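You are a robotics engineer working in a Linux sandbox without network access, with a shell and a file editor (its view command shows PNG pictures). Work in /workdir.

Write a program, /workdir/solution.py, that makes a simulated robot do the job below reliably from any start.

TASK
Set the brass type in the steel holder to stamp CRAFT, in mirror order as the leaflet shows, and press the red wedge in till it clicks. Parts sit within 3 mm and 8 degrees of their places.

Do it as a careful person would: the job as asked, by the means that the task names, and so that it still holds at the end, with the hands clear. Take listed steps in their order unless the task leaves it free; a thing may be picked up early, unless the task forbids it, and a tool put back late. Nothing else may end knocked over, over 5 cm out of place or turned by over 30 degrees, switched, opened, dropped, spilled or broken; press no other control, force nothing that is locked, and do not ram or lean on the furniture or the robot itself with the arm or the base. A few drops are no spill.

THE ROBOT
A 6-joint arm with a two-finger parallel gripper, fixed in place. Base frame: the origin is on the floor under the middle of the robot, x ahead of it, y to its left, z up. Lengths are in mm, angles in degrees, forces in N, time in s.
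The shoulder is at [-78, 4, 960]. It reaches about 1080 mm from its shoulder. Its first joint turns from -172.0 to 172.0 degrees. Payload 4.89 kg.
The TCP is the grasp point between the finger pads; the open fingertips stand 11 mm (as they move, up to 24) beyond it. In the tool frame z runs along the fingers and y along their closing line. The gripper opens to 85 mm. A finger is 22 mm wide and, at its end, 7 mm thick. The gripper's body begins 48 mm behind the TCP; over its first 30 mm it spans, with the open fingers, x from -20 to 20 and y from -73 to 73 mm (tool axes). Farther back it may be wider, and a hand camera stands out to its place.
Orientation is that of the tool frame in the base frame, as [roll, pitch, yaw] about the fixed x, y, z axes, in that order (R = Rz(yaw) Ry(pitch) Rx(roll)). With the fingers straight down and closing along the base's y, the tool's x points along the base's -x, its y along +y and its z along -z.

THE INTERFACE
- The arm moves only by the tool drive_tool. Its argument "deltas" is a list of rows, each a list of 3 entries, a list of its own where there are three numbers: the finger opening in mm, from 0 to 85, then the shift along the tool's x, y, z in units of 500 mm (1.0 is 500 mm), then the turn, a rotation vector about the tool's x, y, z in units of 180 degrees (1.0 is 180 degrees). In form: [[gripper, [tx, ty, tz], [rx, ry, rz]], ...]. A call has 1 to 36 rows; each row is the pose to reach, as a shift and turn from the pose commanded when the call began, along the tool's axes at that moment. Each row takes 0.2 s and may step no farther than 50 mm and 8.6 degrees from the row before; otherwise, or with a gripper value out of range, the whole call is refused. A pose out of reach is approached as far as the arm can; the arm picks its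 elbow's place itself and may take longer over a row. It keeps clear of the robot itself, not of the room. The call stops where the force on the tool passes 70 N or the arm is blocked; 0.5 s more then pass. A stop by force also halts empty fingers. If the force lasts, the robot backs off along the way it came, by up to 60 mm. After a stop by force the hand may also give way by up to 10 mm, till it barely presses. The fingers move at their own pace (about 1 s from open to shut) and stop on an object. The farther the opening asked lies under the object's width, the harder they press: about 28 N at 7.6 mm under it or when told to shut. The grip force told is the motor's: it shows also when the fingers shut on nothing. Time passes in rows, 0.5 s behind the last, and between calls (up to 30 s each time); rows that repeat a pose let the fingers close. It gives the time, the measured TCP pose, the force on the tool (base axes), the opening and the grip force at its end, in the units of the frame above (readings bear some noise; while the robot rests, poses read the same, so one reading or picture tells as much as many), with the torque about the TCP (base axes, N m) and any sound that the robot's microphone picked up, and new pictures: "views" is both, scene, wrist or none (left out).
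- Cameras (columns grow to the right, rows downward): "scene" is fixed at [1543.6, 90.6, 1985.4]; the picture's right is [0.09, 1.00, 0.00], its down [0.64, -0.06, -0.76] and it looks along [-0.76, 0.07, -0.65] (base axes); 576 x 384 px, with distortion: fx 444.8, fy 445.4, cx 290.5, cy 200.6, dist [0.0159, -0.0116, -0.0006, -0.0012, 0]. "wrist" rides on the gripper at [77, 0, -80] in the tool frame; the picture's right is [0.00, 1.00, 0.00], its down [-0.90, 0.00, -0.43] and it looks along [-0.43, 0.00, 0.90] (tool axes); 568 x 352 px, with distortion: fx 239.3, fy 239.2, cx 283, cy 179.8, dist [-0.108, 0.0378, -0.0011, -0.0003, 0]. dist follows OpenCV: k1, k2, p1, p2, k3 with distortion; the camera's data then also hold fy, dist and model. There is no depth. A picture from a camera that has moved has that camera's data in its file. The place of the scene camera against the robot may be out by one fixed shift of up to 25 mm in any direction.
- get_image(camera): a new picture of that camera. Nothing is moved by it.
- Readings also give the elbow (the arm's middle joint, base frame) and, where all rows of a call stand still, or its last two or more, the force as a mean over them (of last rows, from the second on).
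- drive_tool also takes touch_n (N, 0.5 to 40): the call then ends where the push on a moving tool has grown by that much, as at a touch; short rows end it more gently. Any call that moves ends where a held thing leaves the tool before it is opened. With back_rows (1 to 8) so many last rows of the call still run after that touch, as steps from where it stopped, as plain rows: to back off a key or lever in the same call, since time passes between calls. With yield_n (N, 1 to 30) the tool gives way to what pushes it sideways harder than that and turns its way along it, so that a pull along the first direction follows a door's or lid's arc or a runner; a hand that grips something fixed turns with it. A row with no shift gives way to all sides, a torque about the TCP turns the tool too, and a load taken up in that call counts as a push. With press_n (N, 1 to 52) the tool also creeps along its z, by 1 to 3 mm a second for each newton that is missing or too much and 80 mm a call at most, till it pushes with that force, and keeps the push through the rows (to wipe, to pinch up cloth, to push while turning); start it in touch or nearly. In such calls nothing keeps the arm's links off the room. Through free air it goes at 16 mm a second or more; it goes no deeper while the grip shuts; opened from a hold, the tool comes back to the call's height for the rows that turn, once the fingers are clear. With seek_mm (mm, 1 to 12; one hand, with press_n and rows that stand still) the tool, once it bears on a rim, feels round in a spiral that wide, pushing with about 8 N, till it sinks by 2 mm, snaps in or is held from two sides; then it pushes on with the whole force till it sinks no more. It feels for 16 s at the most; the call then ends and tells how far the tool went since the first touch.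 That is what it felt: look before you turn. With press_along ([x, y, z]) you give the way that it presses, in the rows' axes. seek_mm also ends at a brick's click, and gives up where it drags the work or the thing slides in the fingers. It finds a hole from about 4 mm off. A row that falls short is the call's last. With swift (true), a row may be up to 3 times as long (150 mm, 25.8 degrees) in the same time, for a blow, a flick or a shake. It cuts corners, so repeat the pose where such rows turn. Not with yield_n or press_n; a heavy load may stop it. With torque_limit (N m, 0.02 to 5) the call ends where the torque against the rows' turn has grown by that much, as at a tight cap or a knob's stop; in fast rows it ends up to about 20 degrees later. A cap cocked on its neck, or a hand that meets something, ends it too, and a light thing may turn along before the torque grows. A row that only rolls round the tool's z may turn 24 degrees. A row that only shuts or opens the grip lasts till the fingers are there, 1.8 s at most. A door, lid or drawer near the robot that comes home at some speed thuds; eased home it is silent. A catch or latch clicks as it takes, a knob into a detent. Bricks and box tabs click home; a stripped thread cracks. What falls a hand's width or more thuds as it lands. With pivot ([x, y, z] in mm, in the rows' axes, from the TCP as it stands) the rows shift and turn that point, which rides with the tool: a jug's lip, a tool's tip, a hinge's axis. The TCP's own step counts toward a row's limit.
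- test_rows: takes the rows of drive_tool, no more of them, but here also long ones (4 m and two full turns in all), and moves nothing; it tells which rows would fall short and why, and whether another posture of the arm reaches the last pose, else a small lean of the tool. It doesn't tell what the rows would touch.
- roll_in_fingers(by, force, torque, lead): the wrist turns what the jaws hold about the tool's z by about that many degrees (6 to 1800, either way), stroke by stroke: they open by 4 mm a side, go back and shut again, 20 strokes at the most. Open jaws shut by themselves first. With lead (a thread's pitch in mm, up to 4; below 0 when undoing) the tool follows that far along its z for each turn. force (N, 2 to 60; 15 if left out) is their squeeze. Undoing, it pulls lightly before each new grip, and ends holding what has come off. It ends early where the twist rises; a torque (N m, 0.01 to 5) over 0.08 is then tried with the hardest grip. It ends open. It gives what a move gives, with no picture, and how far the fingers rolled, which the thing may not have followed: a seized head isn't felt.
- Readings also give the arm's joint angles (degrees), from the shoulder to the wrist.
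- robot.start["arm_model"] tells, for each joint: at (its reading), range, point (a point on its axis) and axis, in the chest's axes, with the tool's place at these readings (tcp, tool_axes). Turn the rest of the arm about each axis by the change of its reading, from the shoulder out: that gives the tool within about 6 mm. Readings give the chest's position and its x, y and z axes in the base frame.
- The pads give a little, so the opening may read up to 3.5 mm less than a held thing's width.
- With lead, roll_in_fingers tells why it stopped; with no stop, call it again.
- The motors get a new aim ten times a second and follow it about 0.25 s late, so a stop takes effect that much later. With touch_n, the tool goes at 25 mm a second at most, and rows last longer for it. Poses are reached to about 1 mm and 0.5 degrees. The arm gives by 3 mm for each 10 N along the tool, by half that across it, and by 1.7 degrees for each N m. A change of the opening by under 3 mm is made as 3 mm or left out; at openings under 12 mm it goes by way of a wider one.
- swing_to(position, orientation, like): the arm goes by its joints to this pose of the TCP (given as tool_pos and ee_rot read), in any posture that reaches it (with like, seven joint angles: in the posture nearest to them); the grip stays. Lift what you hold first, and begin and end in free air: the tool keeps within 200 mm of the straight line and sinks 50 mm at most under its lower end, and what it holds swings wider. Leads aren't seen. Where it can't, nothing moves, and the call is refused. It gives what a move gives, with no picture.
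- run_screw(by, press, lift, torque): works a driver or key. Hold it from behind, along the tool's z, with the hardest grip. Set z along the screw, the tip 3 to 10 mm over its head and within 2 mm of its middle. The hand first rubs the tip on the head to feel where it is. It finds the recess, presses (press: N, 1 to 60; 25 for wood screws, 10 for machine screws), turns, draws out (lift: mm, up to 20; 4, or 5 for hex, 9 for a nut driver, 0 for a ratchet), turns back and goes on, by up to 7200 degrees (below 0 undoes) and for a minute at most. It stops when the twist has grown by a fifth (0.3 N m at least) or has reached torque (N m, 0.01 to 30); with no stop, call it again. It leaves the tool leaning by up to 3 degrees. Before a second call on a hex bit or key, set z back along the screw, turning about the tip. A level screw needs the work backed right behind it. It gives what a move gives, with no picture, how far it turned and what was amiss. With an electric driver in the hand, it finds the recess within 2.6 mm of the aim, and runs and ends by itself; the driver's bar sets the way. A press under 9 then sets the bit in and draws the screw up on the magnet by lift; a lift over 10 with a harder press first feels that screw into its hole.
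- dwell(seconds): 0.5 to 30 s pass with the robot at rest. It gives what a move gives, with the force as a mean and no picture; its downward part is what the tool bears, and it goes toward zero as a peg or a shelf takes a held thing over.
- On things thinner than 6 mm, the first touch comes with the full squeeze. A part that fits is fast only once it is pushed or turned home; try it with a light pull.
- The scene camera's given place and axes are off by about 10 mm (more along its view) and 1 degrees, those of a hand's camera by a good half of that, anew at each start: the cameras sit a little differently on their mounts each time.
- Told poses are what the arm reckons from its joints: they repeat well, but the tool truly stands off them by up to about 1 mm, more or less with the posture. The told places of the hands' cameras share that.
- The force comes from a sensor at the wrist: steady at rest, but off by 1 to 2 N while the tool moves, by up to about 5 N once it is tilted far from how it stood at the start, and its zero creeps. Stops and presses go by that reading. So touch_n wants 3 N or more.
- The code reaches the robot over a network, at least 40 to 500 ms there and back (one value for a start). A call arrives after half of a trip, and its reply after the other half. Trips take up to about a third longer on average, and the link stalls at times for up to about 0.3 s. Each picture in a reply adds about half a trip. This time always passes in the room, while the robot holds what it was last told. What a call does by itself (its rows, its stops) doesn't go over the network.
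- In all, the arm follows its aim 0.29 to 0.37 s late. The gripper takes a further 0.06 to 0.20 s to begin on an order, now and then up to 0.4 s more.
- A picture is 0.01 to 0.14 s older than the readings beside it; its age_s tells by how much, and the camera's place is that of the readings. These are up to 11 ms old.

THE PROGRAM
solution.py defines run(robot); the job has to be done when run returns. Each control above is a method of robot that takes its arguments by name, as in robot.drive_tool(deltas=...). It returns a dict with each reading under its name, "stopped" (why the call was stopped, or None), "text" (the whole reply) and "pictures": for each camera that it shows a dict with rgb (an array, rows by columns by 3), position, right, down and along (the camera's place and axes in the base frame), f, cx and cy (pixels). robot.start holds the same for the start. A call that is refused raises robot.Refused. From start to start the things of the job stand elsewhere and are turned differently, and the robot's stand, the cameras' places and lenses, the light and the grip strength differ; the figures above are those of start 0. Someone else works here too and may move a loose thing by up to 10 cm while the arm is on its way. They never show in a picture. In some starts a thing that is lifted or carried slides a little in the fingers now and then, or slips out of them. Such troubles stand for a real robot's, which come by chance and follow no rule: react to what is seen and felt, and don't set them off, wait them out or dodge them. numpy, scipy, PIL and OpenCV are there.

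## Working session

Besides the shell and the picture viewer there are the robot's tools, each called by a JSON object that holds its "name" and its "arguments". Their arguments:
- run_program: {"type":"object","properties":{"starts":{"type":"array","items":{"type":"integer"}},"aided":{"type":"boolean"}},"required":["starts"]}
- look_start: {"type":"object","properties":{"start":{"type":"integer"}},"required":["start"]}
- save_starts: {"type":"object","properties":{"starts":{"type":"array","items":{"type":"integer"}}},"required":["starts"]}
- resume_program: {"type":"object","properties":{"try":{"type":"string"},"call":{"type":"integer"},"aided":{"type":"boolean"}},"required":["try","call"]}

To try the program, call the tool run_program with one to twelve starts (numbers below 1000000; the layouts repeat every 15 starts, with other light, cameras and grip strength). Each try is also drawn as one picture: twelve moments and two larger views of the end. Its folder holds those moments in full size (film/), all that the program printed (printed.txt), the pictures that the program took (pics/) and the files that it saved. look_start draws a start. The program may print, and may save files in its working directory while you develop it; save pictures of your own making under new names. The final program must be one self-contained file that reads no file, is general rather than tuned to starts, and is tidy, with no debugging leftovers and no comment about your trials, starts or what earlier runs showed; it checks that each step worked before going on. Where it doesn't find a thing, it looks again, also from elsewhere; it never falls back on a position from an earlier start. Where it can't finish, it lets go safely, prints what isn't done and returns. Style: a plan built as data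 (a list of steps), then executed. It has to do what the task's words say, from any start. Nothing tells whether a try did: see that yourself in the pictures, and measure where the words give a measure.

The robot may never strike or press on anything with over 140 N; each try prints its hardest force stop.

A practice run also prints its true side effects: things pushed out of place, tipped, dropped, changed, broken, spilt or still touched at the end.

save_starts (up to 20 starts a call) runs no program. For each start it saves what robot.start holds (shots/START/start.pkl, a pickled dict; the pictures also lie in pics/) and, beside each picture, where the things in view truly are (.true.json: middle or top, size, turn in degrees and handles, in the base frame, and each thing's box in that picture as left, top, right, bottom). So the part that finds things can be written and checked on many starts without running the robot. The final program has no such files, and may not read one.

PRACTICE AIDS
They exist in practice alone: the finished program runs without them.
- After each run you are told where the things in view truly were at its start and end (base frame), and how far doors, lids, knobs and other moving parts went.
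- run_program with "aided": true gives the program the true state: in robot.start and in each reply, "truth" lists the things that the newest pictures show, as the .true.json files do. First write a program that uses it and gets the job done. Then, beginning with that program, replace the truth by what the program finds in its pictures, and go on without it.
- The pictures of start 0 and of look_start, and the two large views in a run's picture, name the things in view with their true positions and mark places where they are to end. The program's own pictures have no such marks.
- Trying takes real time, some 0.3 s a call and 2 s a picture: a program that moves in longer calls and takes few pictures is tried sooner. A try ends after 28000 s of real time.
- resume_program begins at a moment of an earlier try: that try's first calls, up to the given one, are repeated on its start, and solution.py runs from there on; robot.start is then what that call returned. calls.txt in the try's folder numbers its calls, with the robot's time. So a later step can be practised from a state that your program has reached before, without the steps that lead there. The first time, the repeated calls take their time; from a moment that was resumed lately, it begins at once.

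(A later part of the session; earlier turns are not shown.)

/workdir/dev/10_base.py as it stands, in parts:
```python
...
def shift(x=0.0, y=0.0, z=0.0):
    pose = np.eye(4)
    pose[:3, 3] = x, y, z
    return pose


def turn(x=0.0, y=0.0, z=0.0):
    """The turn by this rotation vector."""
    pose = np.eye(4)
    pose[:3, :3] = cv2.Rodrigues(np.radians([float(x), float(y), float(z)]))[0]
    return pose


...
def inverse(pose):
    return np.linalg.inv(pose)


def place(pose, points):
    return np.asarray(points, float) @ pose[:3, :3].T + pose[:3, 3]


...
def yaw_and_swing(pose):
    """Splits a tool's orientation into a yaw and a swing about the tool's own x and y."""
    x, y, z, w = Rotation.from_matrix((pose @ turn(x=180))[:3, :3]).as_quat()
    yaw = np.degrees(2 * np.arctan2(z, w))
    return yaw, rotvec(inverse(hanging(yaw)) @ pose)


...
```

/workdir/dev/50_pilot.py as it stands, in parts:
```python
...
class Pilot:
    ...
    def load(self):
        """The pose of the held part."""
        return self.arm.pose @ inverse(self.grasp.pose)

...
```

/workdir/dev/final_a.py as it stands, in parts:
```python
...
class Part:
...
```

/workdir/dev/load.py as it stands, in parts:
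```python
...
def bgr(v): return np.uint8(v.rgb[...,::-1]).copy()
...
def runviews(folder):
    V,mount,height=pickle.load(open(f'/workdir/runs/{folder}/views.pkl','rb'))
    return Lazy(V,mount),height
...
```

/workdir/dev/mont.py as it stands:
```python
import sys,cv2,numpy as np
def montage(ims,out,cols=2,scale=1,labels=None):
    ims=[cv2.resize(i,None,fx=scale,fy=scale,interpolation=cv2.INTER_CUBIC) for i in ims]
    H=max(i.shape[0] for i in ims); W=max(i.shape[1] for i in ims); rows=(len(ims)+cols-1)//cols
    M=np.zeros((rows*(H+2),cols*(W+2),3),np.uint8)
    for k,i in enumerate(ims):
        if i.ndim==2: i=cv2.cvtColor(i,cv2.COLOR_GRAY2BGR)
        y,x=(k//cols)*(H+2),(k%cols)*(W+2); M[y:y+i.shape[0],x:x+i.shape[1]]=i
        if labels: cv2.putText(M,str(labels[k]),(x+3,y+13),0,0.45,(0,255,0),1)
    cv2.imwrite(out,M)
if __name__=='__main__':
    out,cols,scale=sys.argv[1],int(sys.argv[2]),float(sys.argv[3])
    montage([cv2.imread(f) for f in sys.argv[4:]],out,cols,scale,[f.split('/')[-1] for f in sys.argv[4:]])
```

{"name": "run_program", "arguments": {"starts": [109,110,111,112,113,114,115,120,123,135], "aided": true}}

```text
start 109: the program ran to its end; ended at 930 s after 516 calls; force stops 0; side effects: none; picture: runs/024_start109/film.png
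truly, at the start (base frame, mm): type holder middle [367.0, 844.0, 752.0], turned 102.0 degrees; letter c type middle [468.0, 811.0, 752.0], turned -126.0 degrees; letter r type middle [188.0, 635.0, 752.0], turned -126.0 degrees; letter a type middle [332.0, 741.0, 752.0], turned 28.0 degrees; letter f type middle [371.0, 636.0, 752.0], turned -153.0 degrees; letter t type middle [275.0, 804.0, 752.0], turned 97.0 degrees; locking wedge middle [400.0, 706.0, 748.0], turned -90.0 degrees; letter e type middle [172.0, 765.0, 762.0], turned 0.0 degrees; type board middle [195.0, 790.0, 747.0], turned 0.0 degrees; letter g type middle [172.0, 815.0, 762.0], turned -180.0 degrees; letter j type middle [218.0, 865.0, 762.0], turned 0.0 degrees
truly, at the end (base frame, mm): type holder middle [366.0, 844.0, 752.0], turned 102.0 degrees; letter c type middle [358.0, 886.0, 766.0], turned 102.0 degrees; letter r type middle [362.0, 868.0, 766.0], turned 102.0 degrees; letter a type middle [366.0, 849.0, 766.0], turned 102.0 degrees; letter f type middle [369.0, 833.0, 766.0], turned 102.0 degrees; letter t type middle [372.0, 818.0, 766.0], turned 102.0 degrees; locking wedge middle [375.0, 802.0, 769.0], turned 102.0 degrees; letter j type middle [218.0, 865.0, 762.0], turned 0.0 degrees; type board middle [195.0, 790.0, 747.0], turned 0.0 degrees; letter g type middle [172.0, 815.0, 762.0], turned -180.0 degrees; letter e type middle [172.0, 765.0, 762.0], turned 0.0 degrees; leaflet middle [390.0, 1053.0, 873.0], turned -5.0 degrees
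Could not stand the wedge aside: wedge slipped out of the fingers.
Could not set A: A slipped out of the fingers.
Could not put the wedge in: wedge slipped out of the fingers.
CRAFT is set and the wedge has clicked.

start 110: the program ran to its end; ended at 733 s after 397 calls; force stops 0; side effects: none; picture: runs/024_start110/film.png
truly, at the start (base frame, mm): type holder middle [862.0, -251.0, 752.0], turned 86.0 degrees; letter c type middle [932.0, -361.0, 752.0], turned 118.0 degrees; letter r type middle [781.0, -358.0, 752.0], turned -22.0 degrees; letter a type middle [662.0, -225.0, 752.0], turned 11.0 degrees; letter t type middle [740.0, -300.0, 752.0], turned -127.0 degrees; locking wedge middle [746.0, -233.0, 748.0], turned -89.0 degrees; letter e type middle [815.0, -72.0, 762.0], turned -90.0 degrees; type board middle [840.0, -95.0, 747.0], turned -90.0 degrees; letter g type middle [865.0, -72.0, 762.0], turned 90.0 degrees; letter j type middle [915.0, -118.0, 762.0], turned -90.0 degrees
truly, at the end (base frame, mm): type holder middle [862.0, -250.0, 752.0], turned 86.0 degrees; letter c type middle [865.0, -207.0, 766.0], turned 86.0 degrees; letter r type middle [863.0, -225.0, 766.0], turned 86.0 degrees; letter a type middle [862.0, -245.0, 766.0], turned 86.0 degrees; letter f type middle [861.0, -262.0, 766.0], turned 86.0 degrees; letter t type middle [860.0, -276.0, 766.0], turned 86.0 degrees; locking wedge middle [859.0, -293.0, 769.0], turned -94.0 degrees; letter j type middle [915.0, -118.0, 762.0], turned -90.0 degrees; type board middle [840.0, -95.0, 747.0], turned -90.0 degrees; leaflet middle [1075.0, -260.0, 873.0], turned -88.0 degrees; letter g type middle [865.0, -72.0, 762.0], turned 90.0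 degrees; letter e type middle [815.0, -72.0, 762.0], turned -90.0 degrees; cracked strap middle [1064.0, -594.0, 746.0], turned -82.0 degrees
Could not set F: F slipped out of the fingers.
CRAFT is set and the wedge has clicked.

start 111: the program ran to its end; ended at 889 s after 494 calls; force stops 0; side effects: none; picture: runs/024_start111/film.png
truly, at the start (base frame, mm): type holder middle [385.0, 774.0, 752.0], turned -169.0 degrees; letter c type middle [269.0, 710.0, 752.0], turned -73.0 degrees; letter r type middle [357.0, 666.0, 752.0], turned -132.0 degrees; letter a type middle [139.0, 868.0, 752.0], turned -10.0 degrees; letter f type middle [405.0, 691.0, 752.0], turned 94.0 degrees; letter t type middle [304.0, 615.0, 752.0], turned -165.0 degrees; locking wedge middle [541.0, 694.0, 748.0], turned 63.0 degrees; letter e type middle [172.0, 715.0, 762.0], turned 0.0 degrees; letter g type middle [172.0, 765.0, 762.0], turned -180.0 degrees; type board middle [195.0, 740.0, 747.0], turned 0.0 degrees
truly, at the end (base frame, mm): type holder middle [384.0, 773.0, 752.0], turned -169.0 degrees; letter c type middle [342.0, 765.0, 766.0], turned -169.0 degrees; letter r type middle [360.0, 769.0, 766.0], turned -169.0 degrees; letter a type middle [380.0, 772.0, 766.0], turned -169.0 degrees; letter f type middle [396.0, 775.0, 766.0], turned -169.0 degrees; letter t type middle [410.0, 779.0, 766.0], turned -169.0 degrees; locking wedge middle [427.0, 781.0, 769.0], turned -169.0 degrees; letter j type middle [218.0, 815.0, 762.0], turned 0.0 degrees; leaflet middle [385.0, 1003.0, 873.0], turned -5.0 degrees; type board middle [195.0, 740.0, 747.0], turned 0.0 degrees; letter g type middle [172.0, 765.0, 762.0], turned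 180.0 degrees; letter e type middle [172.0, 715.0, 762.0], turned 0.0 degrees; cracked strap middle [694.0, 964.0, 746.0], turned 8.0 degrees; scrap tray middle [800.0, 960.0, 752.0], turned 0.0 degrees
Could not set C: C slipped out of the fingers.
Could not set C: stopped in row 2: the force on the tool changed by as much as was asked; the commanded pose now lies on the row's line, as far along as the tool got.
Could not set C: C slipped out of the fingers.
CRAFT is set and the wedge has clicked.

start 112: the program ran to its end; ended at 842 s after 439 calls; force stops 0; side effects: none; picture: runs/024_start112/film.png
truly, at the start (base frame, mm): type holder middle [896.0, -369.0, 752.0], turned 66.0 degrees; letter c type middle [709.0, -249.0, 752.0], turned -143.0 degrees; letter r type middle [818.0, -14.0, 752.0], turned -151.0 degrees; letter a type middle [964.0, -121.0, 752.0], turned 102.0 degrees; letter f type middle [714.0, -201.0, 752.0], turned 154.0 degrees; letter t type middle [879.0, -204.0, 752.0], turned 166.0 degrees; locking wedge middle [817.0, -193.0, 748.0], turned -8.0 degrees
truly, at the end (base frame, mm): type holder middle [896.0, -369.0, 752.0], turned 67.0 degrees; letter c type middle [914.0, -329.0, 766.0], turned 67.0 degrees; letter r type middle [906.0, -346.0, 766.0], turned 67.0 degrees; letter a type middle [898.0, -364.0, 766.0], turned 67.0 degrees; letter f type middle [891.0, -379.0, 766.0], turned 67.0 degrees; letter t type middle [885.0, -393.0, 766.0], turned 67.0 degrees; locking wedge middle [879.0, -408.0, 769.0], turned -113.0 degrees; letter j type middle [915.0, -118.0, 762.0], turned -90.0 degrees; leaflet middle [1144.0, -274.0, 873.0], turned -87.0 degrees; cracked strap middle [1064.0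, -594.0, 746.0], turned -82.0 degrees; type board middle [840.0, -95.0, 747.0], turned -90.0 degrees; letter g type middle [865.0, -72.0, 762.0], turned 90.0 degrees; letter e type middle [817.0, -71.0, 762.0], turned -90.0 degrees; scrap tray middle [1060.0, -700.0, 752.0], turned -90.0 degrees
Could not set C: C slipped out of the fingers.
Could not set C: C slipped out of the fingers.
CRAFT is set and the wedge has clicked.

start 113: the program ran to its end; ended at 1055 s after 583 calls; force stops 0; side effects: none; picture: runs/024_start113/film.png
truly, at the start (base frame, mm): type holder middle [876.0, -365.0, 752.0], turned -121.0 degrees; letter c type middle [918.0, -245.0, 752.0], turned -34.0 degrees; letter r type middle [673.0, -84.0, 752.0], turned 92.0 degrees; letter a type middle [692.0, -142.0, 752.0], turned -93.0 degrees; letter f type middle [777.0, -333.0, 752.0], turned -74.0 degrees; letter t type middle [667.0, -266.0, 752.0], turned -117.0 degrees; locking wedge middle [834.0, -235.0, 748.0], turned -63.0 degrees; letter e type middle [815.0, -72.0, 762.0], turned -90.0 degrees; letter g type middle [865.0, -72.0, 762.0], turned 90.0 degrees; type board middle [840.0, -95.0, 747.0], turned -90.0 degrees
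truly, at the end (base frame, mm): type holder middle [875.0, -366.0, 752.0], turned -121.0 degrees; letter c type middle [853.0, -402.0, 766.0], turned -121.0 degrees; letter r type middle [862.0, -387.0, 766.0], turned -121.0 degrees; letter a type middle [873.0, -370.0, 766.0], turned -121.0 degrees; letter f type middle [882.0, -356.0, 766.0], turned -121.0 degrees; letter t type middle [889.0, -343.0, 766.0], turned -121.0 degrees; locking wedge middle [898.0, -328.0, 769.0], turned 59.0 degrees; letter j type middle [915.0, -118.0, 762.0], turned -90.0 degrees; leaflet middle [1117.0, -258.0, 873.0], turned -105.0 degrees; type board middle [840.0, -95.0, 747.0], turned -90.0 degrees; letter g type middle [865.0, -72.0, 762.0], turned 90.0 degrees; letter e type middle [815.0, -72.0, 762.0], turned -90.0 degrees; cracked strap middle [1064.0, -594.0, 746.0], turned -82.0 degrees; scrap tray middle [1060.0, -700.0, 752.0], turned -90.0 degrees
Could not feel which end of the slot takes the wedge: the two ends of the slot could not be told apart.
Could not set R: R is not in its place.
Could not set R: R is not in its place.
Could not set A: A is not in its place.
CRAFT is set and the wedge has clicked.

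start 114: the program ran to its end; ended at 886 s after 447 calls; force stops 0; side effects: none; picture: runs/024_start114/film.png
truly, at the start (base frame, mm): type holder middle [875.0, -337.0, 752.0], turned -91.0 degrees; letter c type middle [851.0, -233.0, 752.0], turned -92.0 degrees; letter r type middle [703.0, -81.0, 752.0], turned -72.0 degrees; letter a type middle [791.0, -411.0, 752.0], turned -177.0 degrees; letter f type middle [684.0, -269.0, 752.0], turned 28.0 degrees; letter t type middle [787.0, -272.0, 752.0], turned 39.0 degrees; locking wedge middle [703.0, -187.0, 748.0], turned -2.0 degrees
truly, at the end (base frame, mm): type holder middle [875.0, -338.0, 752.0], turned -91.0 degrees; letter c type middle [875.0, -381.0, 766.0], turned -91.0 degrees; letter r type middle [875.0, -362.0, 766.0], turned -91.0 degrees; letter a type middle [875.0, -343.0, 766.0], turned -91.0 degrees; letter f type middle [876.0, -326.0, 766.0], turned -91.0 degrees; letter t type middle [876.0, -311.0, 766.0], turned -91.0 degrees; locking wedge middle [876.0, -294.0, 769.0], turned -91.0 degrees; letter j type middle [915.0, -118.0, 762.0], turned -90.0 degrees; leaflet middle [1103.0, -247.0, 873.0], turned -92.0 degrees; type board middle [840.0, -95.0, 747.0], turned -90.0 degrees; letter g type middle [865.0, -72.0, 762.0], turned 90.0 degrees; letter e type middle [815.0, -72.0, 762.0], turned -90.0 degrees; cracked strap middle [1064.0, -594.0, 746.0], turned -82.0 degrees; scrap tray middle [1060.0, -700.0, 752.0], turned -90.0 degrees
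Could not feel which end of the slot takes the wedge: wedge slipped out of the fingers.
Could not set R: R slipped out of the fingers.
Could not set F: F slipped out of the fingers.
CRAFT is set and the wedge has clicked.

start 115: the program ran to its end; ended at 672 s after 370 calls; force stops 0; side effects: none; picture: runs/024_start115/film.png
truly, at the start (base frame, mm): type holder middle [410.0, 785.0, 752.0], turned -89.0 degrees; letter c type middle [213.0, 587.0, 752.0], turned 75.0 degrees; letter r type middle [524.0, 655.0, 752.0], turned 29.0 degrees; letter a type middle [383.0, 616.0, 752.0], turned -56.0 degrees; letter f type middle [229.0, 904.0, 752.0], turned 81.0 degrees; letter t type middle [331.0, 772.0, 752.0], turned 21.0 degrees; locking wedge middle [306.0, 574.0, 748.0], turned 32.0 degrees; letter e type middle [222.0, 715.0, 762.0], turned 0.0 degrees; type board middle [245.0, 740.0, 747.0], turned 0.0 degrees; letter g type middle [222.0, 765.0, 762.0], turned -180.0 degrees; letter j type middle [268.0, 815.0, 762.0], turned 0.0 degrees
truly, at the end (base frame, mm): type holder middle [411.0, 784.0, 752.0], turned -90.0 degrees; letter c type middle [411.0, 741.0, 766.0], turned -90.0 degrees; letter r type middle [411.0, 760.0, 766.0], turned -90.0 degrees; letter a type middle [411.0, 779.0, 766.0], turned -90.0 degrees; letter f type middle [410.0, 796.0, 766.0], turned -90.0 degrees; letter t type middle [410.0, 811.0, 766.0], turned -90.0 degrees; locking wedge middle [410.0, 828.0, 769.0], turned -90.0 degrees; letter j type middle [268.0, 815.0, 762.0], turned 0.0 degrees; type board middle [245.0, 740.0, 747.0], turned 0.0 degrees; letter g type middle [222.0, 765.0, 762.0], turned -180.0 degrees;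 leaflet middle [416.0, 1047.0, 873.0], turned -4.0 degrees; letter e type middle [222.0, 715.0, 762.0], turned 0.0 degrees; cracked strap middle [744.0, 964.0, 746.0], turned 8.0 degrees
CRAFT is set and the wedge has clicked.

start 120: the program ran to its end; ended at 695 s after 366 calls; force stops 0; side effects: none; picture: runs/024_start120/film.png
truly, at the start (base frame, mm): type holder middle [551.0, 744.0, 752.0], turned -71.0 degrees; letter c type middle [367.0, 589.0, 752.0], turned -153.0 degrees; letter r type middle [268.0, 589.0, 752.0], turned -178.0 degrees; letter a type middle [336.0, 688.0, 752.0], turned 26.0 degrees; letter f type middle [448.0, 625.0, 752.0], turned -33.0 degrees; letter t type middle [373.0, 852.0, 752.0], turned 147.0 degrees; locking wedge middle [393.0, 784.0, 748.0], turned 153.0 degrees
truly, at the end (base frame, mm): type holder middle [550.0, 744.0, 752.0], turned -71.0 degrees; letter c type middle [564.0, 703.0, 766.0], turned -71.0 degrees; letter r type middle [558.0, 720.0, 766.0], turned -71.0 degrees; letter a type middle [552.0, 739.0, 766.0], turned -71.0 degrees; letter f type middle [546.0, 755.0, 766.0], turned -71.0 degrees; letter t type middle [542.0, 769.0, 766.0], turned -70.0 degrees; locking wedge middle [536.0, 785.0, 769.0], turned -71.0 degrees; leaflet middle [476.0, 1014.0, 873.0], turned 7.0 degrees; letter j type middle [268.0, 815.0, 762.0], turned 0.0 degrees; cracked strap middle [744.0, 964.0, 746.0], turned 8.0 degrees; type board middle [245.0, 740.0, 747.0], turned 0.0 degrees; letter g type middle [222.0, 765.0, 762.0], turned -180.0 degrees; letter e type middle [222.0, 715.0, 762.0], turned 0.0 degrees; scrap tray middle [850.0, 960.0, 752.0], turned 0.0 degrees
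Could not set R: R slipped out of the fingers.
CRAFT is set and the wedge has clicked.

start 123: the program ran to its end; ended at 564 s after 326 calls; force stops 0; side effects: none; picture: runs/024_start123/film.png
truly, at the start (base frame, mm): type holder middle [348.0, 737.0, 752.0], turned 128.0 degrees; letter c type middle [186.0, 566.0, 752.0], turned -47.0 degrees; letter r type middle [233.0, 597.0, 752.0], turned 7.0 degrees; letter a type middle [482.0, 758.0, 752.0], turned 64.0 degrees; letter f type middle [414.0, 609.0, 752.0], turned 60.0 degrees; letter t type middle [499.0, 673.0, 752.0], turned 131.0 degrees; locking wedge middle [312.0, 610.0, 748.0], turned 54.0 degrees
truly, at the end (base frame, mm): type holder middle [347.0, 737.0, 752.0], turned 128.0 degrees; letter c type middle [321.0, 771.0, 766.0], turned 128.0 degrees; letter r type middle [332.0, 756.0, 766.0], turned 128.0 degrees; letter a type middle [344.0, 740.0, 766.0], turned 128.0 degrees; letter f type middle [354.0, 727.0, 766.0], turned 128.0 degrees; letter t type middle [363.0, 716.0, 766.0], turned 128.0 degrees; locking wedge middle [374.0, 702.0, 769.0], turned 128.0 degrees; type board middle [195.0, 740.0, 747.0], turned 0.0 degrees; letter j type middle [218.0, 815.0, 762.0], turned 0.0 degrees; letter e type middle [172.0, 715.0, 762.0], turned 0.0 degrees; letter g type middle [172.0, 765.0, 762.0], turned -180.0 degrees; leaflet middle [401.0, 980.0, 873.0], turned -1.0 degrees
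CRAFT is set and the wedge has clicked.

start 135: the program ran to its end; ended at 668 s after 332 calls; force stops 0; side effects: none; picture: runs/024_start135/film.png
truly, at the start (base frame, mm): type holder middle [551.0, 744.0, 752.0], turned -71.0 degrees; letter c type middle [367.0, 589.0, 752.0], turned -153.0 degrees; letter r type middle [268.0, 589.0, 752.0], turned -178.0 degrees; letter a type middle [336.0, 688.0, 752.0], turned 26.0 degrees; letter f type middle [448.0, 625.0, 752.0], turned -33.0 degrees; letter t type middle [373.0, 852.0, 752.0], turned 147.0 degrees; locking wedge middle [393.0, 784.0, 748.0], turned 153.0 degrees
truly, at the end (base frame, mm): type holder middle [550.0, 744.0, 752.0], turned -70.0 degrees; letter c type middle [564.0, 703.0, 766.0], turned -70.0 degrees; letter r type middle [558.0, 721.0, 766.0], turned -70.0 degrees; letter a type middle [552.0, 739.0, 766.0], turned -70.0 degrees; letter f type middle [546.0, 755.0, 766.0], turned -70.0 degrees; letter t type middle [541.0, 769.0, 766.0], turned -70.0 degrees; locking wedge middle [536.0, 785.0, 769.0], turned -70.0 degrees; leaflet middle [476.0, 1014.0, 873.0], turned 7.0 degrees; letter j type middle [268.0, 815.0, 762.0], turned 0.0 degrees; type board middle [245.0, 740.0, 747.0], turned 0.0 degrees; cracked strap middle [744.0, 964.0, 746.0], turned 8.0 degrees; letter g type middle [222.0, 765.0, 762.0], turned -180.0 degrees; letter e type middle [222.0, 715.0, 762.0], turned 0.0 degrees; scrap tray middle [850.0, 960.0, 752.0], turned 0.0 degrees
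CRAFT is set and the wedge has clicked.
```

```bash
cd /workdir && grep -n "RAISED" runs/024_start113/dev.log | cut -c1-120; awk '/find_catch  \.\.\./{c++} c==1' runs/024_start113/dev.log | grep "feel\|hand\|lower" | head -24 | cut -c1-200; echo; awk '/set_letter R \.\.\./{c++} c>=1' runs/024_start113/dev.log | grep "feel\|refit [RA]\|lower\|RAISED\|pick" | head -50 | cut -c1-210
```

```text
78: 310.1 find_catch  RAISED Trouble('the two ends of the slot could not be told apart')
166: 557.5   check_row v67 RAISED Trouble('R is not in its place')
167: 557.5 set_letter R RAISED Trouble('R is not in its place')
209: 634.6   check_row v80 RAISED Trouble('R is not in its place')
210: 634.6 set_letter R RAISED Trouble('R is not in its place')
273: 766.7   check_row v98 RAISED Trouble('A is not in its place')
274: 766.7 set_letter A RAISED Trouble('A is not in its place')
 169.4       feel [ -0.  -0. -18.] -> True [ 748.5 -247.4  765.9] F [1.1, -1.1, 5.7] slot [ 55.8 169.8 -15.1]
 221.8   lower 36.30 ...
 224.1     refit wedge v38 hand q 0.008 (array([ 0.1, -0. ,  0. ]), array([-0., -0., -0.])) [[ 893.1 -333.3  810.7] yaw 58.8 tilt 0.3] TRUE [895.0, -333.0, 811.0] yaw -121.0 tilt 0
 228.9     feel [ -0.9   0.2 -14.6] 4.00 2.50 -> False [ 891.1 -338.2  806.5] F [-0.6, -0.7, 0.5] slot [35.6  0.2 12.7]
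 233.7     feel [ -0.  -0. -11.] 4.00 1.20 -> True [ 892.  -337.4  802.2] F [1.0, -1.3, -0.7] slot [36.7 -0.3  8.5]
 237.6     refit wedge v39 hand q 0.007 (array([-0. , -0.1, -0. ]), array([-0.,  0.,  0.])) [[ 892.8 -333.   811.4] yaw 58.7 tilt 0.1] TRUE [895.0, -332.0, 811.0] yaw -121.0 tilt 0
 242.4     feel [  0.7  -0.3 -14.5] 4.00 2.50 -> False [ 890.4 -336.9  806.1] F [-1.3, -0.5, 0.2] slot [36.3  1.3 12.4]
 247.4     feel [ -0.  -0. -11.] 4.00 1.20 -> True [ 891.8 -337.8  802.6] F [1.0, -1.1, 0.1] slot [36.3 -0.4  8.9]
 251.3     refit wedge v40 hand q 0.008 (array([ 0., -0.,  0.]), array([-0., -0.,  0.])) [[ 893.3 -334.1  811.6] yaw 58.7 tilt 0.1] TRUE [895.0, -333.0, 811.0] yaw -121.0 tilt 0
 256.1     feel [ -0.1   0.1 -13.7] 4.00 2.50 -> False [ 892.4 -338.3  807.1] F [-1.0, -0.5, -0.6] slot [36.2 -0.9 13.4]
 260.2     feel [ -0.  -0. -11.] 4.00 1.20 -> False [ 892.2 -338.   795.4] F [-0.7, -0.7, 0.1] slot [36.3 -0.6  1.7]
 264.1     feel [-0. -0. -9.] 3.00 0.60 -> True [ 892.  -338.1  793.8] F [-0.7, -0.6, 0.3] slot [36.1 -0.5  0.1]
 270.7   feel [ 8.3 13.7  0. ] 3.00 0.60 -> True [ 895.5 -332.6  796.1] F [-1.8, -2.0, -0.3] slot [42.6 -0.6  2.4]
 276.1   feel [-0. -0. -5.] 3.00 0.50 -> True [ 895.5 -332.7  794.9] F [-0.9, -0.6, 0.1] slot [42.6 -0.7  1.2]
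 278.7   lower -36.30 ...
 281.6     refit wedge v41 hand q 0.004 (array([-0.2,  0.1, -0. ]), array([0., 0., 0.])) [[ 855.3 -395.9  811.3] yaw 58.7 tilt 0.1] TRUE [857.0, -395.0, 811.0] yaw -121.0 tilt 0
 286.6     feel [ -0.2  -0.3 -14. ] 4.00 2.50 -> False [ 853.8 -400.1  806.6] F [-0.8, -1.0, 0.8] slot [-36.9  -0.   12.9]
 290.7     feel [ -0.  -0. -11.] 4.00 1.20 -> False [ 854.3 -399.5  796.1] F [-1.3, -0.4, 0.0] slot [-36.1  -0.1   2.4]
 294.6     feel [-0. -0. -9.] 3.00 0.60 -> True [ 854.5 -399.4  793.8] F [-0.9, -0.9, 0.6] slot [-35.9  -0.3   0.1]
 302.0   feel [ -8.3 -13.7  -0. ] 3.00 0.60 -> True [ 849.7 -407.1  795.6] F [0.5, 1.1, -0.4] slot [-45.   -0.1   1.9]
 307.4   feel [-0. -0. -5.] 3.00 0.50 -> True [ 849.6 -407.4  794.3] F [-0.4, -0.8, 0.6] slot [-45.3  -0.2   0.6]
 326.6       feel [ -0.  -0. -18.] -> True [ 760.2 -242.4  780.4] F [-0.9, -0.4, 1.0] slot [ 43.2 161.3 -13.3]

 514.8       refit R v63  q 0.979 (array([ 0.5, -0.2,  0. ]), array([0. , 0. , 0.1])) [[671.4 -84.5 751.8] yaw 91.5 tilt 0.0] TRUE [673.0, -84.0, 752.0] yaw 92.0 tilt 0
 518.6       refit R v64  q 0.959 (array([0.1, 0.2, 0. ]), array([0. , 0. , 0.4])) [[671.2 -84.4 751.8] yaw 92.0 tilt 0.0] TRUE [673.0, -84.0, 752.0] yaw 92.0 tilt 0
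 520.1       refit R v65  q 0.958 (array([ 0. , -0.1,  0. ]), array([ 0. ,  0. , -0.2])) [[671.4 -84.4 751.8] yaw 91.8 tilt 0.0] TRUE [673.0, -84.0, 752.0] yaw 92.0 tilt 0
 524.5     pick R G([[-3.   0.  23.6] yaw 0.0 tilt 180.0] w22 c0.9 dn0) -> True gap 21.9
 524.5   lower 18.40 ...
 529.4     refit R v66 hand q 0.938 (array([ 0. , -0. , -1.1]), array([ 0., -0., -0.])) [[ 864.2 -381.2  806.4] yaw -121.0 tilt 0.1] TRUE [865.0, -381.0, 808.0] yaw -121.0 tilt 0
 534.2     feel [  0.5  -0.3 -14.5] 4.00 2.50 -> False [ 866.8 -378.8  804. ] F [-0.9, -0.7, -0.7] slot [18.7  0.5 12.7]
 538.3     feel [ -0.  -0. -11.] 4.00 1.20 -> False [ 867.2 -378.4  794.3] F [1.9, -1.8, 0.2] slot [18.1  0.7  2.9]
 542.5     feel [-0. -0. -9.] 3.00 0.60 -> True [ 867.  -378.3  790.1] F [0.2, -1.0, 0.3] slot [18.1  0.4 -1.2]
 546.6   feel [ -7.2 -12.    0. ] 3.00 0.60 -> True [ 866.5 -379.   790.7] F [-0.2, -0.8, -0.3] slot [19.   0.3 -0.6]
 549.3   feel [-0. -0. -4.] 3.00 0.60 -> True [ 866.7 -379.2  790.3] F [0.0, -0.4, -0.3] slot [19.1  0.6 -1. ]
 554.2     refit R v67  q 0.980 (array([-4.9, -0.3,  0. ]), array([ 0. ,  0. , -0.5])) [[ 863.6 -382.3  765.8] yaw -121.6 tilt 0.0] TRUE [866.0, -381.0, 766.0] yaw -121.0 tilt 0
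 555.9     refit R v68  q -0.057 None None TRUE [866.0, -381.0, 766.0] yaw -121.0 tilt 0
 557.5     refit R v69  q 0.601 None None TRUE [866.0, -381.0, 766.0] yaw -121.0 tilt 0
 557.5   check_row v67 RAISED Trouble('R is not in its place')
 557.5 set_letter R RAISED Trouble('R is not in its place')
 595.6       refit R v76  q 0.976 (array([-0. , -0.1,  0. ]), array([ 0. ,  0. , -0.2])) [[ 863.7 -382.3  765.7] yaw -121.2 tilt 0.0] TRUE [866.0, -381.0, 766.0] yaw -121.0 tilt 0
 599.7       refit R v77  q 0.979 (array([-0.1,  0. ,  0. ]), array([ 0. ,  0. , -0.1])) [[ 863.8 -382.3  765.7] yaw -121.3 tilt 0.0] TRUE [866.0, -381.0, 766.0] yaw -121.0 tilt 0
 601.3       refit R v78  q 0.979 (array([0., 0., 0.]), array([0. , 0. , 0.1])) [[ 863.8 -382.3  765.7] yaw -121.3 tilt 0.0] TRUE [866.0, -381.0, 766.0] yaw -121.0 tilt 0
 606.2     pick R G([[-3.   0.  23.6] yaw 0.0 tilt 180.0] w22 c1.2 dn0) -> True gap 21.9
 606.2   lower 18.40 ...
 607.4     refit R v79 hand q 0.952 (array([-0. , -0.1,  0. ]), array([ 0.,  0., -0.])) [[ 863.6 -381.6  807.5] yaw -121.0 tilt 0.2] TRUE [865.0, -381.0, 808.0] yaw -121.0 tilt 1
 612.3     feel [ -0.2   0.4 -14. ] 4.00 2.50 -> False [ 866.4 -379.5  802.9] F [-0.4, -0.5, -0.8] slot [18.6  0.5 12.6]
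 616.3     feel [ -0.  -0. -11.] 4.00 1.20 -> False [ 866.4 -378.8  792.7] F [1.5, -2.1, 0.5] slot [18.   0.2  2.4]
 620.0     feel [-0. -0. -9.] 3.00 0.60 -> True [ 866.6 -378.9  790.2] F [-0.6, -0.9, 0.6] slot [17.9  0.4 -0.1]
 624.2   feel [ -7.2 -12.    0. ] 3.00 0.60 -> True [ 865.7 -380.3  790.8] F [-0.3, -0.7, -0.8] slot [19.6  0.4  0.5]
 626.5   feel [-0. -0. -4.] 3.00 0.60 -> True [ 865.8 -380.1  790.5] F [-1.1, -0.8, -0.9] slot [19.4  0.3  0.2]
 630.8     refit R v80  q 0.978 (array([-4.8, -0.2,  0. ]), array([ 0. ,  0. , -0.5])) [[ 863.4 -383.1  765.8] yaw -121.6 tilt 0.0] TRUE [865.0, -382.0, 766.0] yaw -121.0 tilt 0
 633.0     refit R v81  q -0.044 None None TRUE [865.0, -382.0, 766.0] yaw -121.0 tilt 0
 634.6     refit R v82  q 0.651 None None TRUE [865.0, -382.0, 766.0] yaw -121.0 tilt 0
 634.6   check_row v80 RAISED Trouble('R is not in its place')
 634.6 set_letter R RAISED Trouble('R is not in its place')
 673.1       refit R v89  q 0.977 (array([ 0.4, -0.1,  0. ]), array([ 0. ,  0. , -0.2])) [[ 863.2 -383.1  765.9] yaw -121.5 tilt 0.0] TRUE [865.0, -382.0, 766.0] yaw -121.0 tilt 0
 677.1       refit R v90  q 0.979 (array([-0.4,  0. ,  0. ]), array([0. , 0. , 0.2])) [[ 863.4 -382.8  765.9] yaw -121.3 tilt 0.0] TRUE [865.0, -382.0, 766.0] yaw -121.0 tilt 0
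 678.7       refit R v91  q 0.981 (array([ 0., -0.,  0.]), array([0., 0., 0.])) [[ 863.4 -382.8  765.9] yaw -121.3 tilt 0.0] TRUE [865.0, -382.0, 766.0] yaw -121.0 tilt 0
 683.6     pick R G([[-3.   0.  23.6] yaw 0.0 tilt 180.0] w22 c1.1 dn0) -> True gap 21.9
 683.6   lower 18.40 ...
 684.8     refit R v92 hand q 0.958 (array([ 0. , -0.2, -0.2]), array([-0.,  0.,  0.])) [[ 863.6 -380.7  807.6] yaw -121.3 tilt 0.2] TRUE [865.0, -380.0, 808.0] yaw -121.0 tilt 2
 689.6     feel [  0.6   0.1 -13.9] 4.00 2.50 -> False [ 865.6 -380.6  804.2] F [-0.8, -0.5, -0.6] slot [18.8  0.3 13.4]
 693.7     feel [ -0.  -0. -11.] 4.00 1.20 -> False [ 866.3 -379.9  792.9] F [-1.1, -0.1, -1.0] slot [17.8  0.6  2.1]
 697.8     feel [-0. -0. -9.] 3.00 0.60 -> True [ 866.  -380.7  790.3] F [-0.5, -0.1, 0.4] slot [18.7  0.7 -0.5]
 704.6   feel [ -7.2 -12.    0. ] 3.00 0.60 -> True [ 862.3 -385.6  791. ] F [-0.3, 0.0, -1.0] slot [24.8  0.1  0.2]
 708.4   feel [-0. -0. -4.] 3.00 0.60 -> True [ 862.6 -385.5  790.5] F [-0.6, -0.8, 0.2] slot [24.5  0.2 -0.3]
 712.9     refit R v93  q 0.974 (array([ 0.6, -0.3,  0. ]), array([ 0. ,  0. , -0.7])) [[ 860.7 -387.7  765.8] yaw -121.9 tilt 0.0] TRUE [862.0, -387.0, 766.0] yaw -121.0 tilt 0
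 718.3       refit A v94  q 0.975 (array([-0.5,  0. ,  0. ]), array([0. , 0. , 0.4])) [[ 690.3 -142.9  751.8] yaw -93.4 tilt 0.0] TRUE [692.0, -142.0, 752.0] yaw -93.0 tilt 0
 722.0       refit A v95  q 0.971 (array([-0.1,  0.1,  0. ]), array([0. , 0. , 0.2])) [[ 690.4 -142.9  751.8] yaw -93.3 tilt 0.0] TRUE [692.0, -142.0, 752.0] yaw -93.0 tilt 0
 723.5       refit A v96  q 0.970 (array([0., 0., 0.]), array([0. , 0. , 0.1])) [[ 690.4 -142.9  751.8] yaw -93.2 tilt 0.0] TRUE [692.0, -142.0, 752.0] yaw -93.0 tilt 0
 728.3     pick A G([[-2.3 -0.  23.6] yaw 180.0 tilt 180.0] w22 c1.0 dn0) -> True gap 21.9
 728.3   lower -1.30 ...
 731.5     refit A v97 hand q 0.973 (array([ 0. ,  0.1, -2.9]), array([ 0., -0., -0.])) [[ 872.7 -366.4  804.9] yaw -121.3 tilt 0.1] TRUE [875.0, -365.0, 806.0] yaw -121.0 tilt 1
```

```bash
cd /workdir && sed -n 258,274p runs/024_start113/dev.log | grep -v "look\|fit_holder" | cut -c1-210; echo; n=$(grep -n "stopped in row" runs/024_start111/dev.log | head -1 | cut -d: -f1); sed -n "$((n-16)),$((n+2))p" runs/024_start111/dev.log | cut -c1-230; echo; python - <<'E'
import pickle
V=pickle.load(open('/workdir/runs/024_start112/views.pkl','rb'))[0]; last=None
for k,v in enumerate(V):
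    t=v['truth'].get('letter e type'); c=t and t['centre']
    if c!=last: print(k,v['t'],c,v['tool'][:3,3].round(0))
    last=c
E
grep -n "RAISED\|pick\|examine" runs/024_start112/dev.log | cut -c1-200 | head -24
```

```text
 758.2   check_row v98 ...
 758.2     refit C v98  q 0.971 (array([ 0.1, -0.4,  0. ]), array([ 0. ,  0. , -0.1])) [[ 851.3 -402.9  765.8] yaw -121.1 tilt 0.0] TRUE [853.0, -402.0, 766.0] yaw -121.0 tilt 0
 758.2     refit R v98  q 0.977 (array([ 0.4, -0.3,  0. ]), array([0., 0., 0.])) [[ 860.7 -387.4  765.8] yaw -121.0 tilt 0.0] TRUE [862.0, -387.0, 766.0] yaw -121.0 tilt 0
 758.2     refit A v98  q 0.975 (array([-4.3, -0.4,  0. ]), array([ 0. ,  0. , -0.1])) [[ 873.2 -366.5  765.8] yaw -121.1 tilt 0.0] TRUE [875.0, -366.0, 766.0] yaw -121.0 tilt 0
 765.1     refit C v99  q 0.986 (array([-0.2, -0.3,  0. ]), array([0. , 0. , 0.3])) [[ 851.4 -402.5  765.8] yaw -120.8 tilt 0.0] TRUE [853.0, -402.0, 766.0] yaw -121.0 tilt 0
 765.1     refit R v99  q 0.977 (array([ 0. , -0.3,  0. ]), array([ 0. ,  0. , -0.1])) [[ 860.8 -387.1  765.8] yaw -121.2 tilt 0.0] TRUE [862.0, -387.0, 766.0] yaw -121.0 tilt 0
 765.1     refit A v99  q 0.978 (array([-4.4, -0.3,  0. ]), array([ 0. ,  0. , -1.7])) [[ 873.2 -366.4  765.8] yaw -122.8 tilt 0.0] TRUE [875.0, -366.0, 766.0] yaw -121.0 tilt 0
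 766.7     refit C v100  q 0.982 (array([-0.1, -0.3,  0. ]), array([0. , 0. , 0.5])) [[ 851.5 -402.7  765.8] yaw -120.6 tilt 0.0] TRUE [853.0, -402.0, 766.0] yaw -121.0 tilt 0
 766.7     refit R v100  q 0.979 (array([ 0.2, -0.3,  0. ]), array([0. , 0. , 0.1])) [[ 860.9 -387.3  765.8] yaw -121.0 tilt 0.0] TRUE [862.0, -387.0, 766.0] yaw -121.0 tilt 0
 766.7     refit A v100  q 0.978 (array([-4.3, -0.3,  0. ]), array([ 0. ,  0. , -0.5])) [[ 873.3 -366.6  765.8] yaw -121.6 tilt 0.0] TRUE [875.0, -366.0, 766.0] yaw -121.0 tilt 0
 766.7   check_row v98 RAISED Trouble('A is not in its place')
 766.7 set_letter A RAISED Trouble('A is not in its place')

 294.9   set_aside -> None 
 294.9 set_letter C ...
 294.9     transfer -> (11.79, G([[ 0.   5.  24.8] yaw -90.0 tilt 180.0] w18 c0.9 dn0)) 
 298.4       refit C v41  q 0.974 (array([0.2, 0. , 0. ]), array([0. , 0. , 1.4])) [[268.8 710.7 750.8] yaw -72.9 tilt 0.0] TRUE [269.0, 710.0, 752.0] yaw -73.0 tilt 0
 301.9       refit C v42  q 0.975 (array([-0.1, -0.3,  0. ]), array([ 0. ,  0. , -0.5])) [[268.5 710.7 750.8] yaw -73.4 tilt 0.0] TRUE [269.0, 710.0, 752.0] yaw -73.0 tilt 0
 304.8     pick C G([[ 0.   5.  24.8] yaw -90.0 tilt 180.0] w18 c0.9 dn0) -> True gap 17.6
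 314.0       feel [ -0.  -0. -18.] -> True [299.2 692.5 775.6] F [0.3, 1.2, 1.5] slot [102.6  61.4 -14.2]
 317.9     set_aside -> None 
 319.6         look [294.9 695.  750.7] -> v44 
 323.7         look [295.  696.2 750.8] 269.93 -> v45 
 328.1         look [294.9 696.1 750.8] 29.93 -> v46 
 328.1         read_glyph -> [[294.7 695.7 751. ] yaw -119.8 tilt 1.8] 
 328.1       examine C [294.9 695.  750.7] -> True [[294.7 695.7 750.8] yaw -119.8 tilt 0.0]TRUE [295.0, 696.0, 752.0] yaw -120.0 tilt 0
 328.1     locate C -> None 
 333.1       refit C v47  q 0.946 (array([-0.4, -0. ,  0. ]), array([ 0. ,  0. , -1.1])) [[294.9 696.1 750.8] yaw -120.9 tilt 0.0] TRUE [295.0, 696.0, 752.0] yaw -120.0 tilt 0
 336.7       refit C v48  q 0.968 (array([0.7, 0.3, 0. ]), array([0. , 0. , 0.7])) [[294.8 695.3 750.8] yaw -120.2 tilt 0.0] TRUE [295.0, 696.0, 752.0] yaw -120.0 tilt 0
 339.8 STOP stopped in row 3: the held thing left the tool; the commanded pose is now the measured one [[296.8 699.3 820.4] yaw -120.9 tilt 180.0] bend 78.2
 339.8     pick C G([[-3.7  0.  23.6] yaw 0.0 tilt 180.0] w22 c0.4 dn0) RAISED Trouble('C slipped out of the fingers')
 339.8   fetch RAISED Trouble('C slipped out of the fingers')

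0 9.2 [815.0, -72.0, 762.0] [ 768. -215. 1000.]
69 475.4 [817.0, -72.0, 762.0] [ 791. -189.  769.]
70 488.8 [817.0, -71.0, 762.0] [ 778. -202.  827.]
83 607.2 [817.0, -71.0, 761.0] [ 964. -120.  778.]
85 615.6 [817.0, -71.0, 762.0] [ 894. -368.  834.]
29: 131.2       examine wedge [ 816.2 -190.7  750.6] -> True [[ 817.3 -193.1  748.6] yaw 172.1 tilt 90.0]TRUE [817.0, -193.0, 748.0] yaw -8.0 tilt 90
34: 144.8     pick wedge G([[-20.5   0.   11.8] yaw -0.0 tilt 120.0] w21 c3.2 dn60) -> True gap 21.3
46: 200.3       examine wedge [ 787.5 -218.9  757. ] -> True [[ 787.8 -216.1  755.6] yaw 89.5 tilt 0.0]TRUE [787.0, -216.0, 755.0] yaw -90.0 tilt 0
50: 213.0     pick wedge G([[-4.5 -0.  24.6] yaw 180.0 tilt 180.0] w21 c2.6 dn0) -> True gap 21.3
79: 321.0     pick C G([[-3.7  0.  23.6] yaw 0.0 tilt 180.0] w22 c2.6 dn0) RAISED Trouble('C slipped out of the fingers')
80: 321.0   fetch RAISED Trouble('C slipped out of the fingers')
81: 321.0 set_letter C RAISED Trouble('C slipped out of the fingers')
93: 352.2       examine C [ 709.6 -249.4  752.1] -> True [[ 710.5 -263.1  752.1] yaw -140.4 tilt 0.0]TRUE [710.0, -263.0, 752.0] yaw -141.0 tilt 0
97: 358.7     pick C G([[-3.7  0.  23.6] yaw 0.0 tilt 180.0] w22 c2.6 dn0) -> False gap 33.6
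100: 369.3       examine C [ 710.3 -263.1  752.1] -> False [[ 710.3 -263.1  752.1] yaw -141.0 tilt 0.0]TRUE [784.0, -249.0, 752.0] yaw -142.0 tilt 0
108: 398.7       examine C [ 778.3 -252.   770.1] -> True [[ 784.9 -248.9  752.1] yaw -141.8 tilt 0.0]TRUE [784.0, -249.0, 752.0] yaw -142.0 tilt 0
113: 413.8     pick C G([[-6.5  0.  24.8] yaw 0.0 tilt 173.0] w22 c3.3 dn7) RAISED Trouble('C slipped out of the fingers')
114: 413.8   fetch RAISED Trouble('C slipped out of the fingers')
115: 413.8 set_letter C RAISED Trouble('C slipped out of the fingers')
132: 463.3       examine C [ 784.7 -248.3  752.1] -> True [[ 784.6 -209.1  751.6] yaw 166.2 tilt 90.0]TRUE [784.0, -209.0, 751.0] yaw 166.0 tilt 90
138: 479.8     pick C G([[-0.  16.4 20.5] yaw 90.0 tilt 150.0] w18 c3.9 dn-30) -> True gap 17.5
145: 514.5       examine C [ 787.7 -218.1  753.5] -> True [[ 788.2 -217.8  752.1] yaw 30.0 tilt 0.0]TRUE [788.0, -218.0, 752.0] yaw 30.0 tilt 0
149: 529.0     pick C G([[-3.7 -0.  23.6] yaw 180.0 tilt 180.0] w22 c2.6 dn0) -> True gap 22.0
165: 571.1     pick R G([[ 0.2  0.  25.6] yaw -0.0 tilt 166.0] w22 c4.2 dn-14) -> True gap 22.0
183: 612.8     pick A G([[-0.8  0.  24.8] yaw -0.0 tilt 173.0] w22 c3.3 dn-7) -> True gap 22.0
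201: 652.7     pick F G([[-6.   0.  23.6] yaw 0.0 tilt 180.0] w22 c3.8 dn0) -> True gap 22.0
220: 693.1     pick T G([[-4.4  0.  23.6] yaw 0.0 tilt 180.0] w22 c3.0 dn0) -> True gap 22.0
247: 754.1       examine wedge [ 802.4 -293.6  755.9] -> True [[ 801.7 -292.6  755.6] yaw 59.3 tilt 0.0]TRUE [801.0, -293.0, 755.0] yaw -120.0 tilt 0
251: 766.2     pick wedge G([[-4.5 -0.  24.6] yaw 180.0 tilt 180.0] w21 c2.9 dn0) -> True gap 21.3
```

```bash
cd /workdir && cat > /tmp/t.py <<'E'
exec(open('dev/load.py').read())
V,h=runviews('024_start112')
for k in (66,67,68,69,70):
    v=V[k]; t=v.truth['letter e type']; p=Part('E'); c=place(inverse(v.tool)@shift(*t['centre'])@turn(z=t['yaw']),p.box)
    print(k,v.t,v.tool[:3,3],yaw_and_swing(v.tool),v.gap,t['centre'],'\n',c[1::2])
cv2.imwrite('/tmp/a.png',np.hstack([bgr(V[68]),bgr(V[69])]))
E
python /tmp/t.py; sed -n 132,141p runs/024_start112/dev.log | cut -c1-200; grep -n "chart" runs/024_start112/dev.log; n=$(grep -n "RAISED Trouble('stopped" runs/024_start111/dev.log | head -1 | cut -d: -f1); sed -n "$((n-8)),$((n+1))p" runs/024_start111/dev.log | cut -c1-230
```

```text
66 463.3 [ 781.63 -225.69  818.27] (np.float64(256.4026950405143), array([ -0.06, -18.15,  -0.  ])) 84.7 [815.0, -72.0, 762.0] 
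 [[-139.46   15.96   92.85]
 [-144.38   -5.42   94.43]
 [-126.53   12.67   88.6 ]
 [-131.45   -8.71   90.19]]
67 470.7 [ 790.44 -189.25  823.81] (np.float64(256.11027496176814), array([-0.05, 59.95, -0.  ])) 29.7 [815.0, -72.0, 762.0] 
 [[-105.58   16.68  -82.01]
 [-108.22   -4.67  -86.6 ]
 [ -98.78   13.32  -70.25]
 [-101.41   -8.04  -74.84]]
68 474.1 [ 790.46 -189.08  769.36] (np.float64(256.11278851713774), array([-0.11, 59.48, -0.  ])) 29.7 [815.0, -72.0, 762.0] 
 [[ -59.27   16.75 -108.64]
 [ -61.93   -4.6  -113.22]
 [ -52.36   13.38  -96.94]
 [ -55.03   -7.97 -101.52]]
69 475.4 [ 790.82 -188.8   769.09] (np.float64(254.58766404544616), array([ 0.22, 59.34, -0.  ])) 29.7 [817.0, -72.0, 762.0] 
 [[ -59.09   18.03 -108.44]
 [ -62.11   -3.19 -113.4 ]
 [ -52.21   14.33  -96.81]
 [ -55.24   -6.89 -101.78]]
70 488.8 [ 778.23 -202.37  827.36] (np.float64(119.92149450045603), array([ -0.22, -29.91,  -0.  ])) 17.5 [817.0, -71.0, 762.0] 
 [[118.89  93.    -5.88]
 [109.39 112.06  -0.34]
 [108.36  86.     0.15]
 [ 98.87 105.06   5.69]]
 463.3       examine C [ 784.7 -248.3  752.1] -> True [[ 784.6 -209.1  751.6] yaw 166.2 tilt 90.0]TRUE [784.0, -209.0, 751.0] yaw 166.0 tilt 90
 463.3     locate C -> None 
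 463.3     transfer -> (19.32, G([[-0.  16.4 20.5] yaw 90.0 tilt 150.0] w18 c3.9 dn-30)) 
 470.7       refit C v67  q 0.067 (array([0.2, 0. , 0.2]), array([-0. , -0.2, -0. ])) [[ 784.4 -208.8  751.6] yaw 166.0 tilt 90.0] TRUE [784.0, -209.0, 751.0] yaw 166.0 tilt 90
 474.1       refit C v68  q 0.020 (array([-0.4,  0. ,  0.4]), array([-0. , -1.6, -0. ])) [[ 784.9 -208.6  751.6] yaw 164.4 tilt 90.0] TRUE [784.0, -209.0, 751.0] yaw 166.0 tilt 90
 475.4       refit C v69  q 0.013 (array([-0.,  0., -0.]), array([-0. ,  0.9,  0. ])) [[ 784.9 -208.6  751.6] yaw 165.3 tilt 90.0] TRUE [784.0, -209.0, 751.0] yaw 166.0 tilt 90
 479.8     pick C G([[-0.  16.4 20.5] yaw 90.0 tilt 150.0] w18 c3.9 dn-30) -> True gap 17.5
 496.1       feel [ -0.  -0. -18.] -> True [ 779.  -203.1  773.7] F [0.3, 0.2, 2.2] slot [ 94.8 159.5 -12.6]
 500.4     set_aside -> None 
 502.2         look [ 787.7 -218.1  753.5] -> v71 
2:  27.6   chart -> (C, R, A, F..) h 750.0
13:  68.4   chart -> (C, R, A, F..) h 740.6sed: invalid option -- '8'
Usage: sed [OPTION]... {script-only-if-no-other-script} [input-file]...

  -n, --quiet, --silent
                 suppress automatic printing of pattern space
      --debug
                 annotate program execution
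  -e script, --expression=script
                 add the script to the commands to be executed
  -f script-file, --file=script-file
                 add the contents of script-file to the commands to be executed
  --follow-symlinks
                 follow symlinks when processing in place
  -i[SUFFIX], --in-place[=SUFFIX]
                 edit files in place (makes backup if SUFFIX supplied)
  -l N, --line-length=N
                 specify the desired line-wrap length for the 'l' command
  --posix
                 disable all GNU extensions.
  -E, -r, --regexp-extended
                 use extended regular expressions in the script
                 (for portability use POSIX -E).
  -s, --separate
                 consider files as separate rather than as a single,
                 continuous long stream.
      --sandbox
                 operate in sandbox mode (disable e/r/w commands).
  -u, --unbuffered
                 load minimal amounts of data from the input files and flush
                 the output buffers more often
  -z, --null-data
                 separate lines by NUL characters
      --help     display this help and exit
      --version  output version information and exit

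If no -e, --expression, -f, or --file option is given, then the first
non-option argument is taken as the sed script to interpret.  All
remaining arguments are names of input files; if no input files are
specified, then the standard input is read.

GNU sed home page: <https://www.gnu.org/software/sed/>.
General help using GNU software: <https://www.gnu.org/gethelp/>.
```

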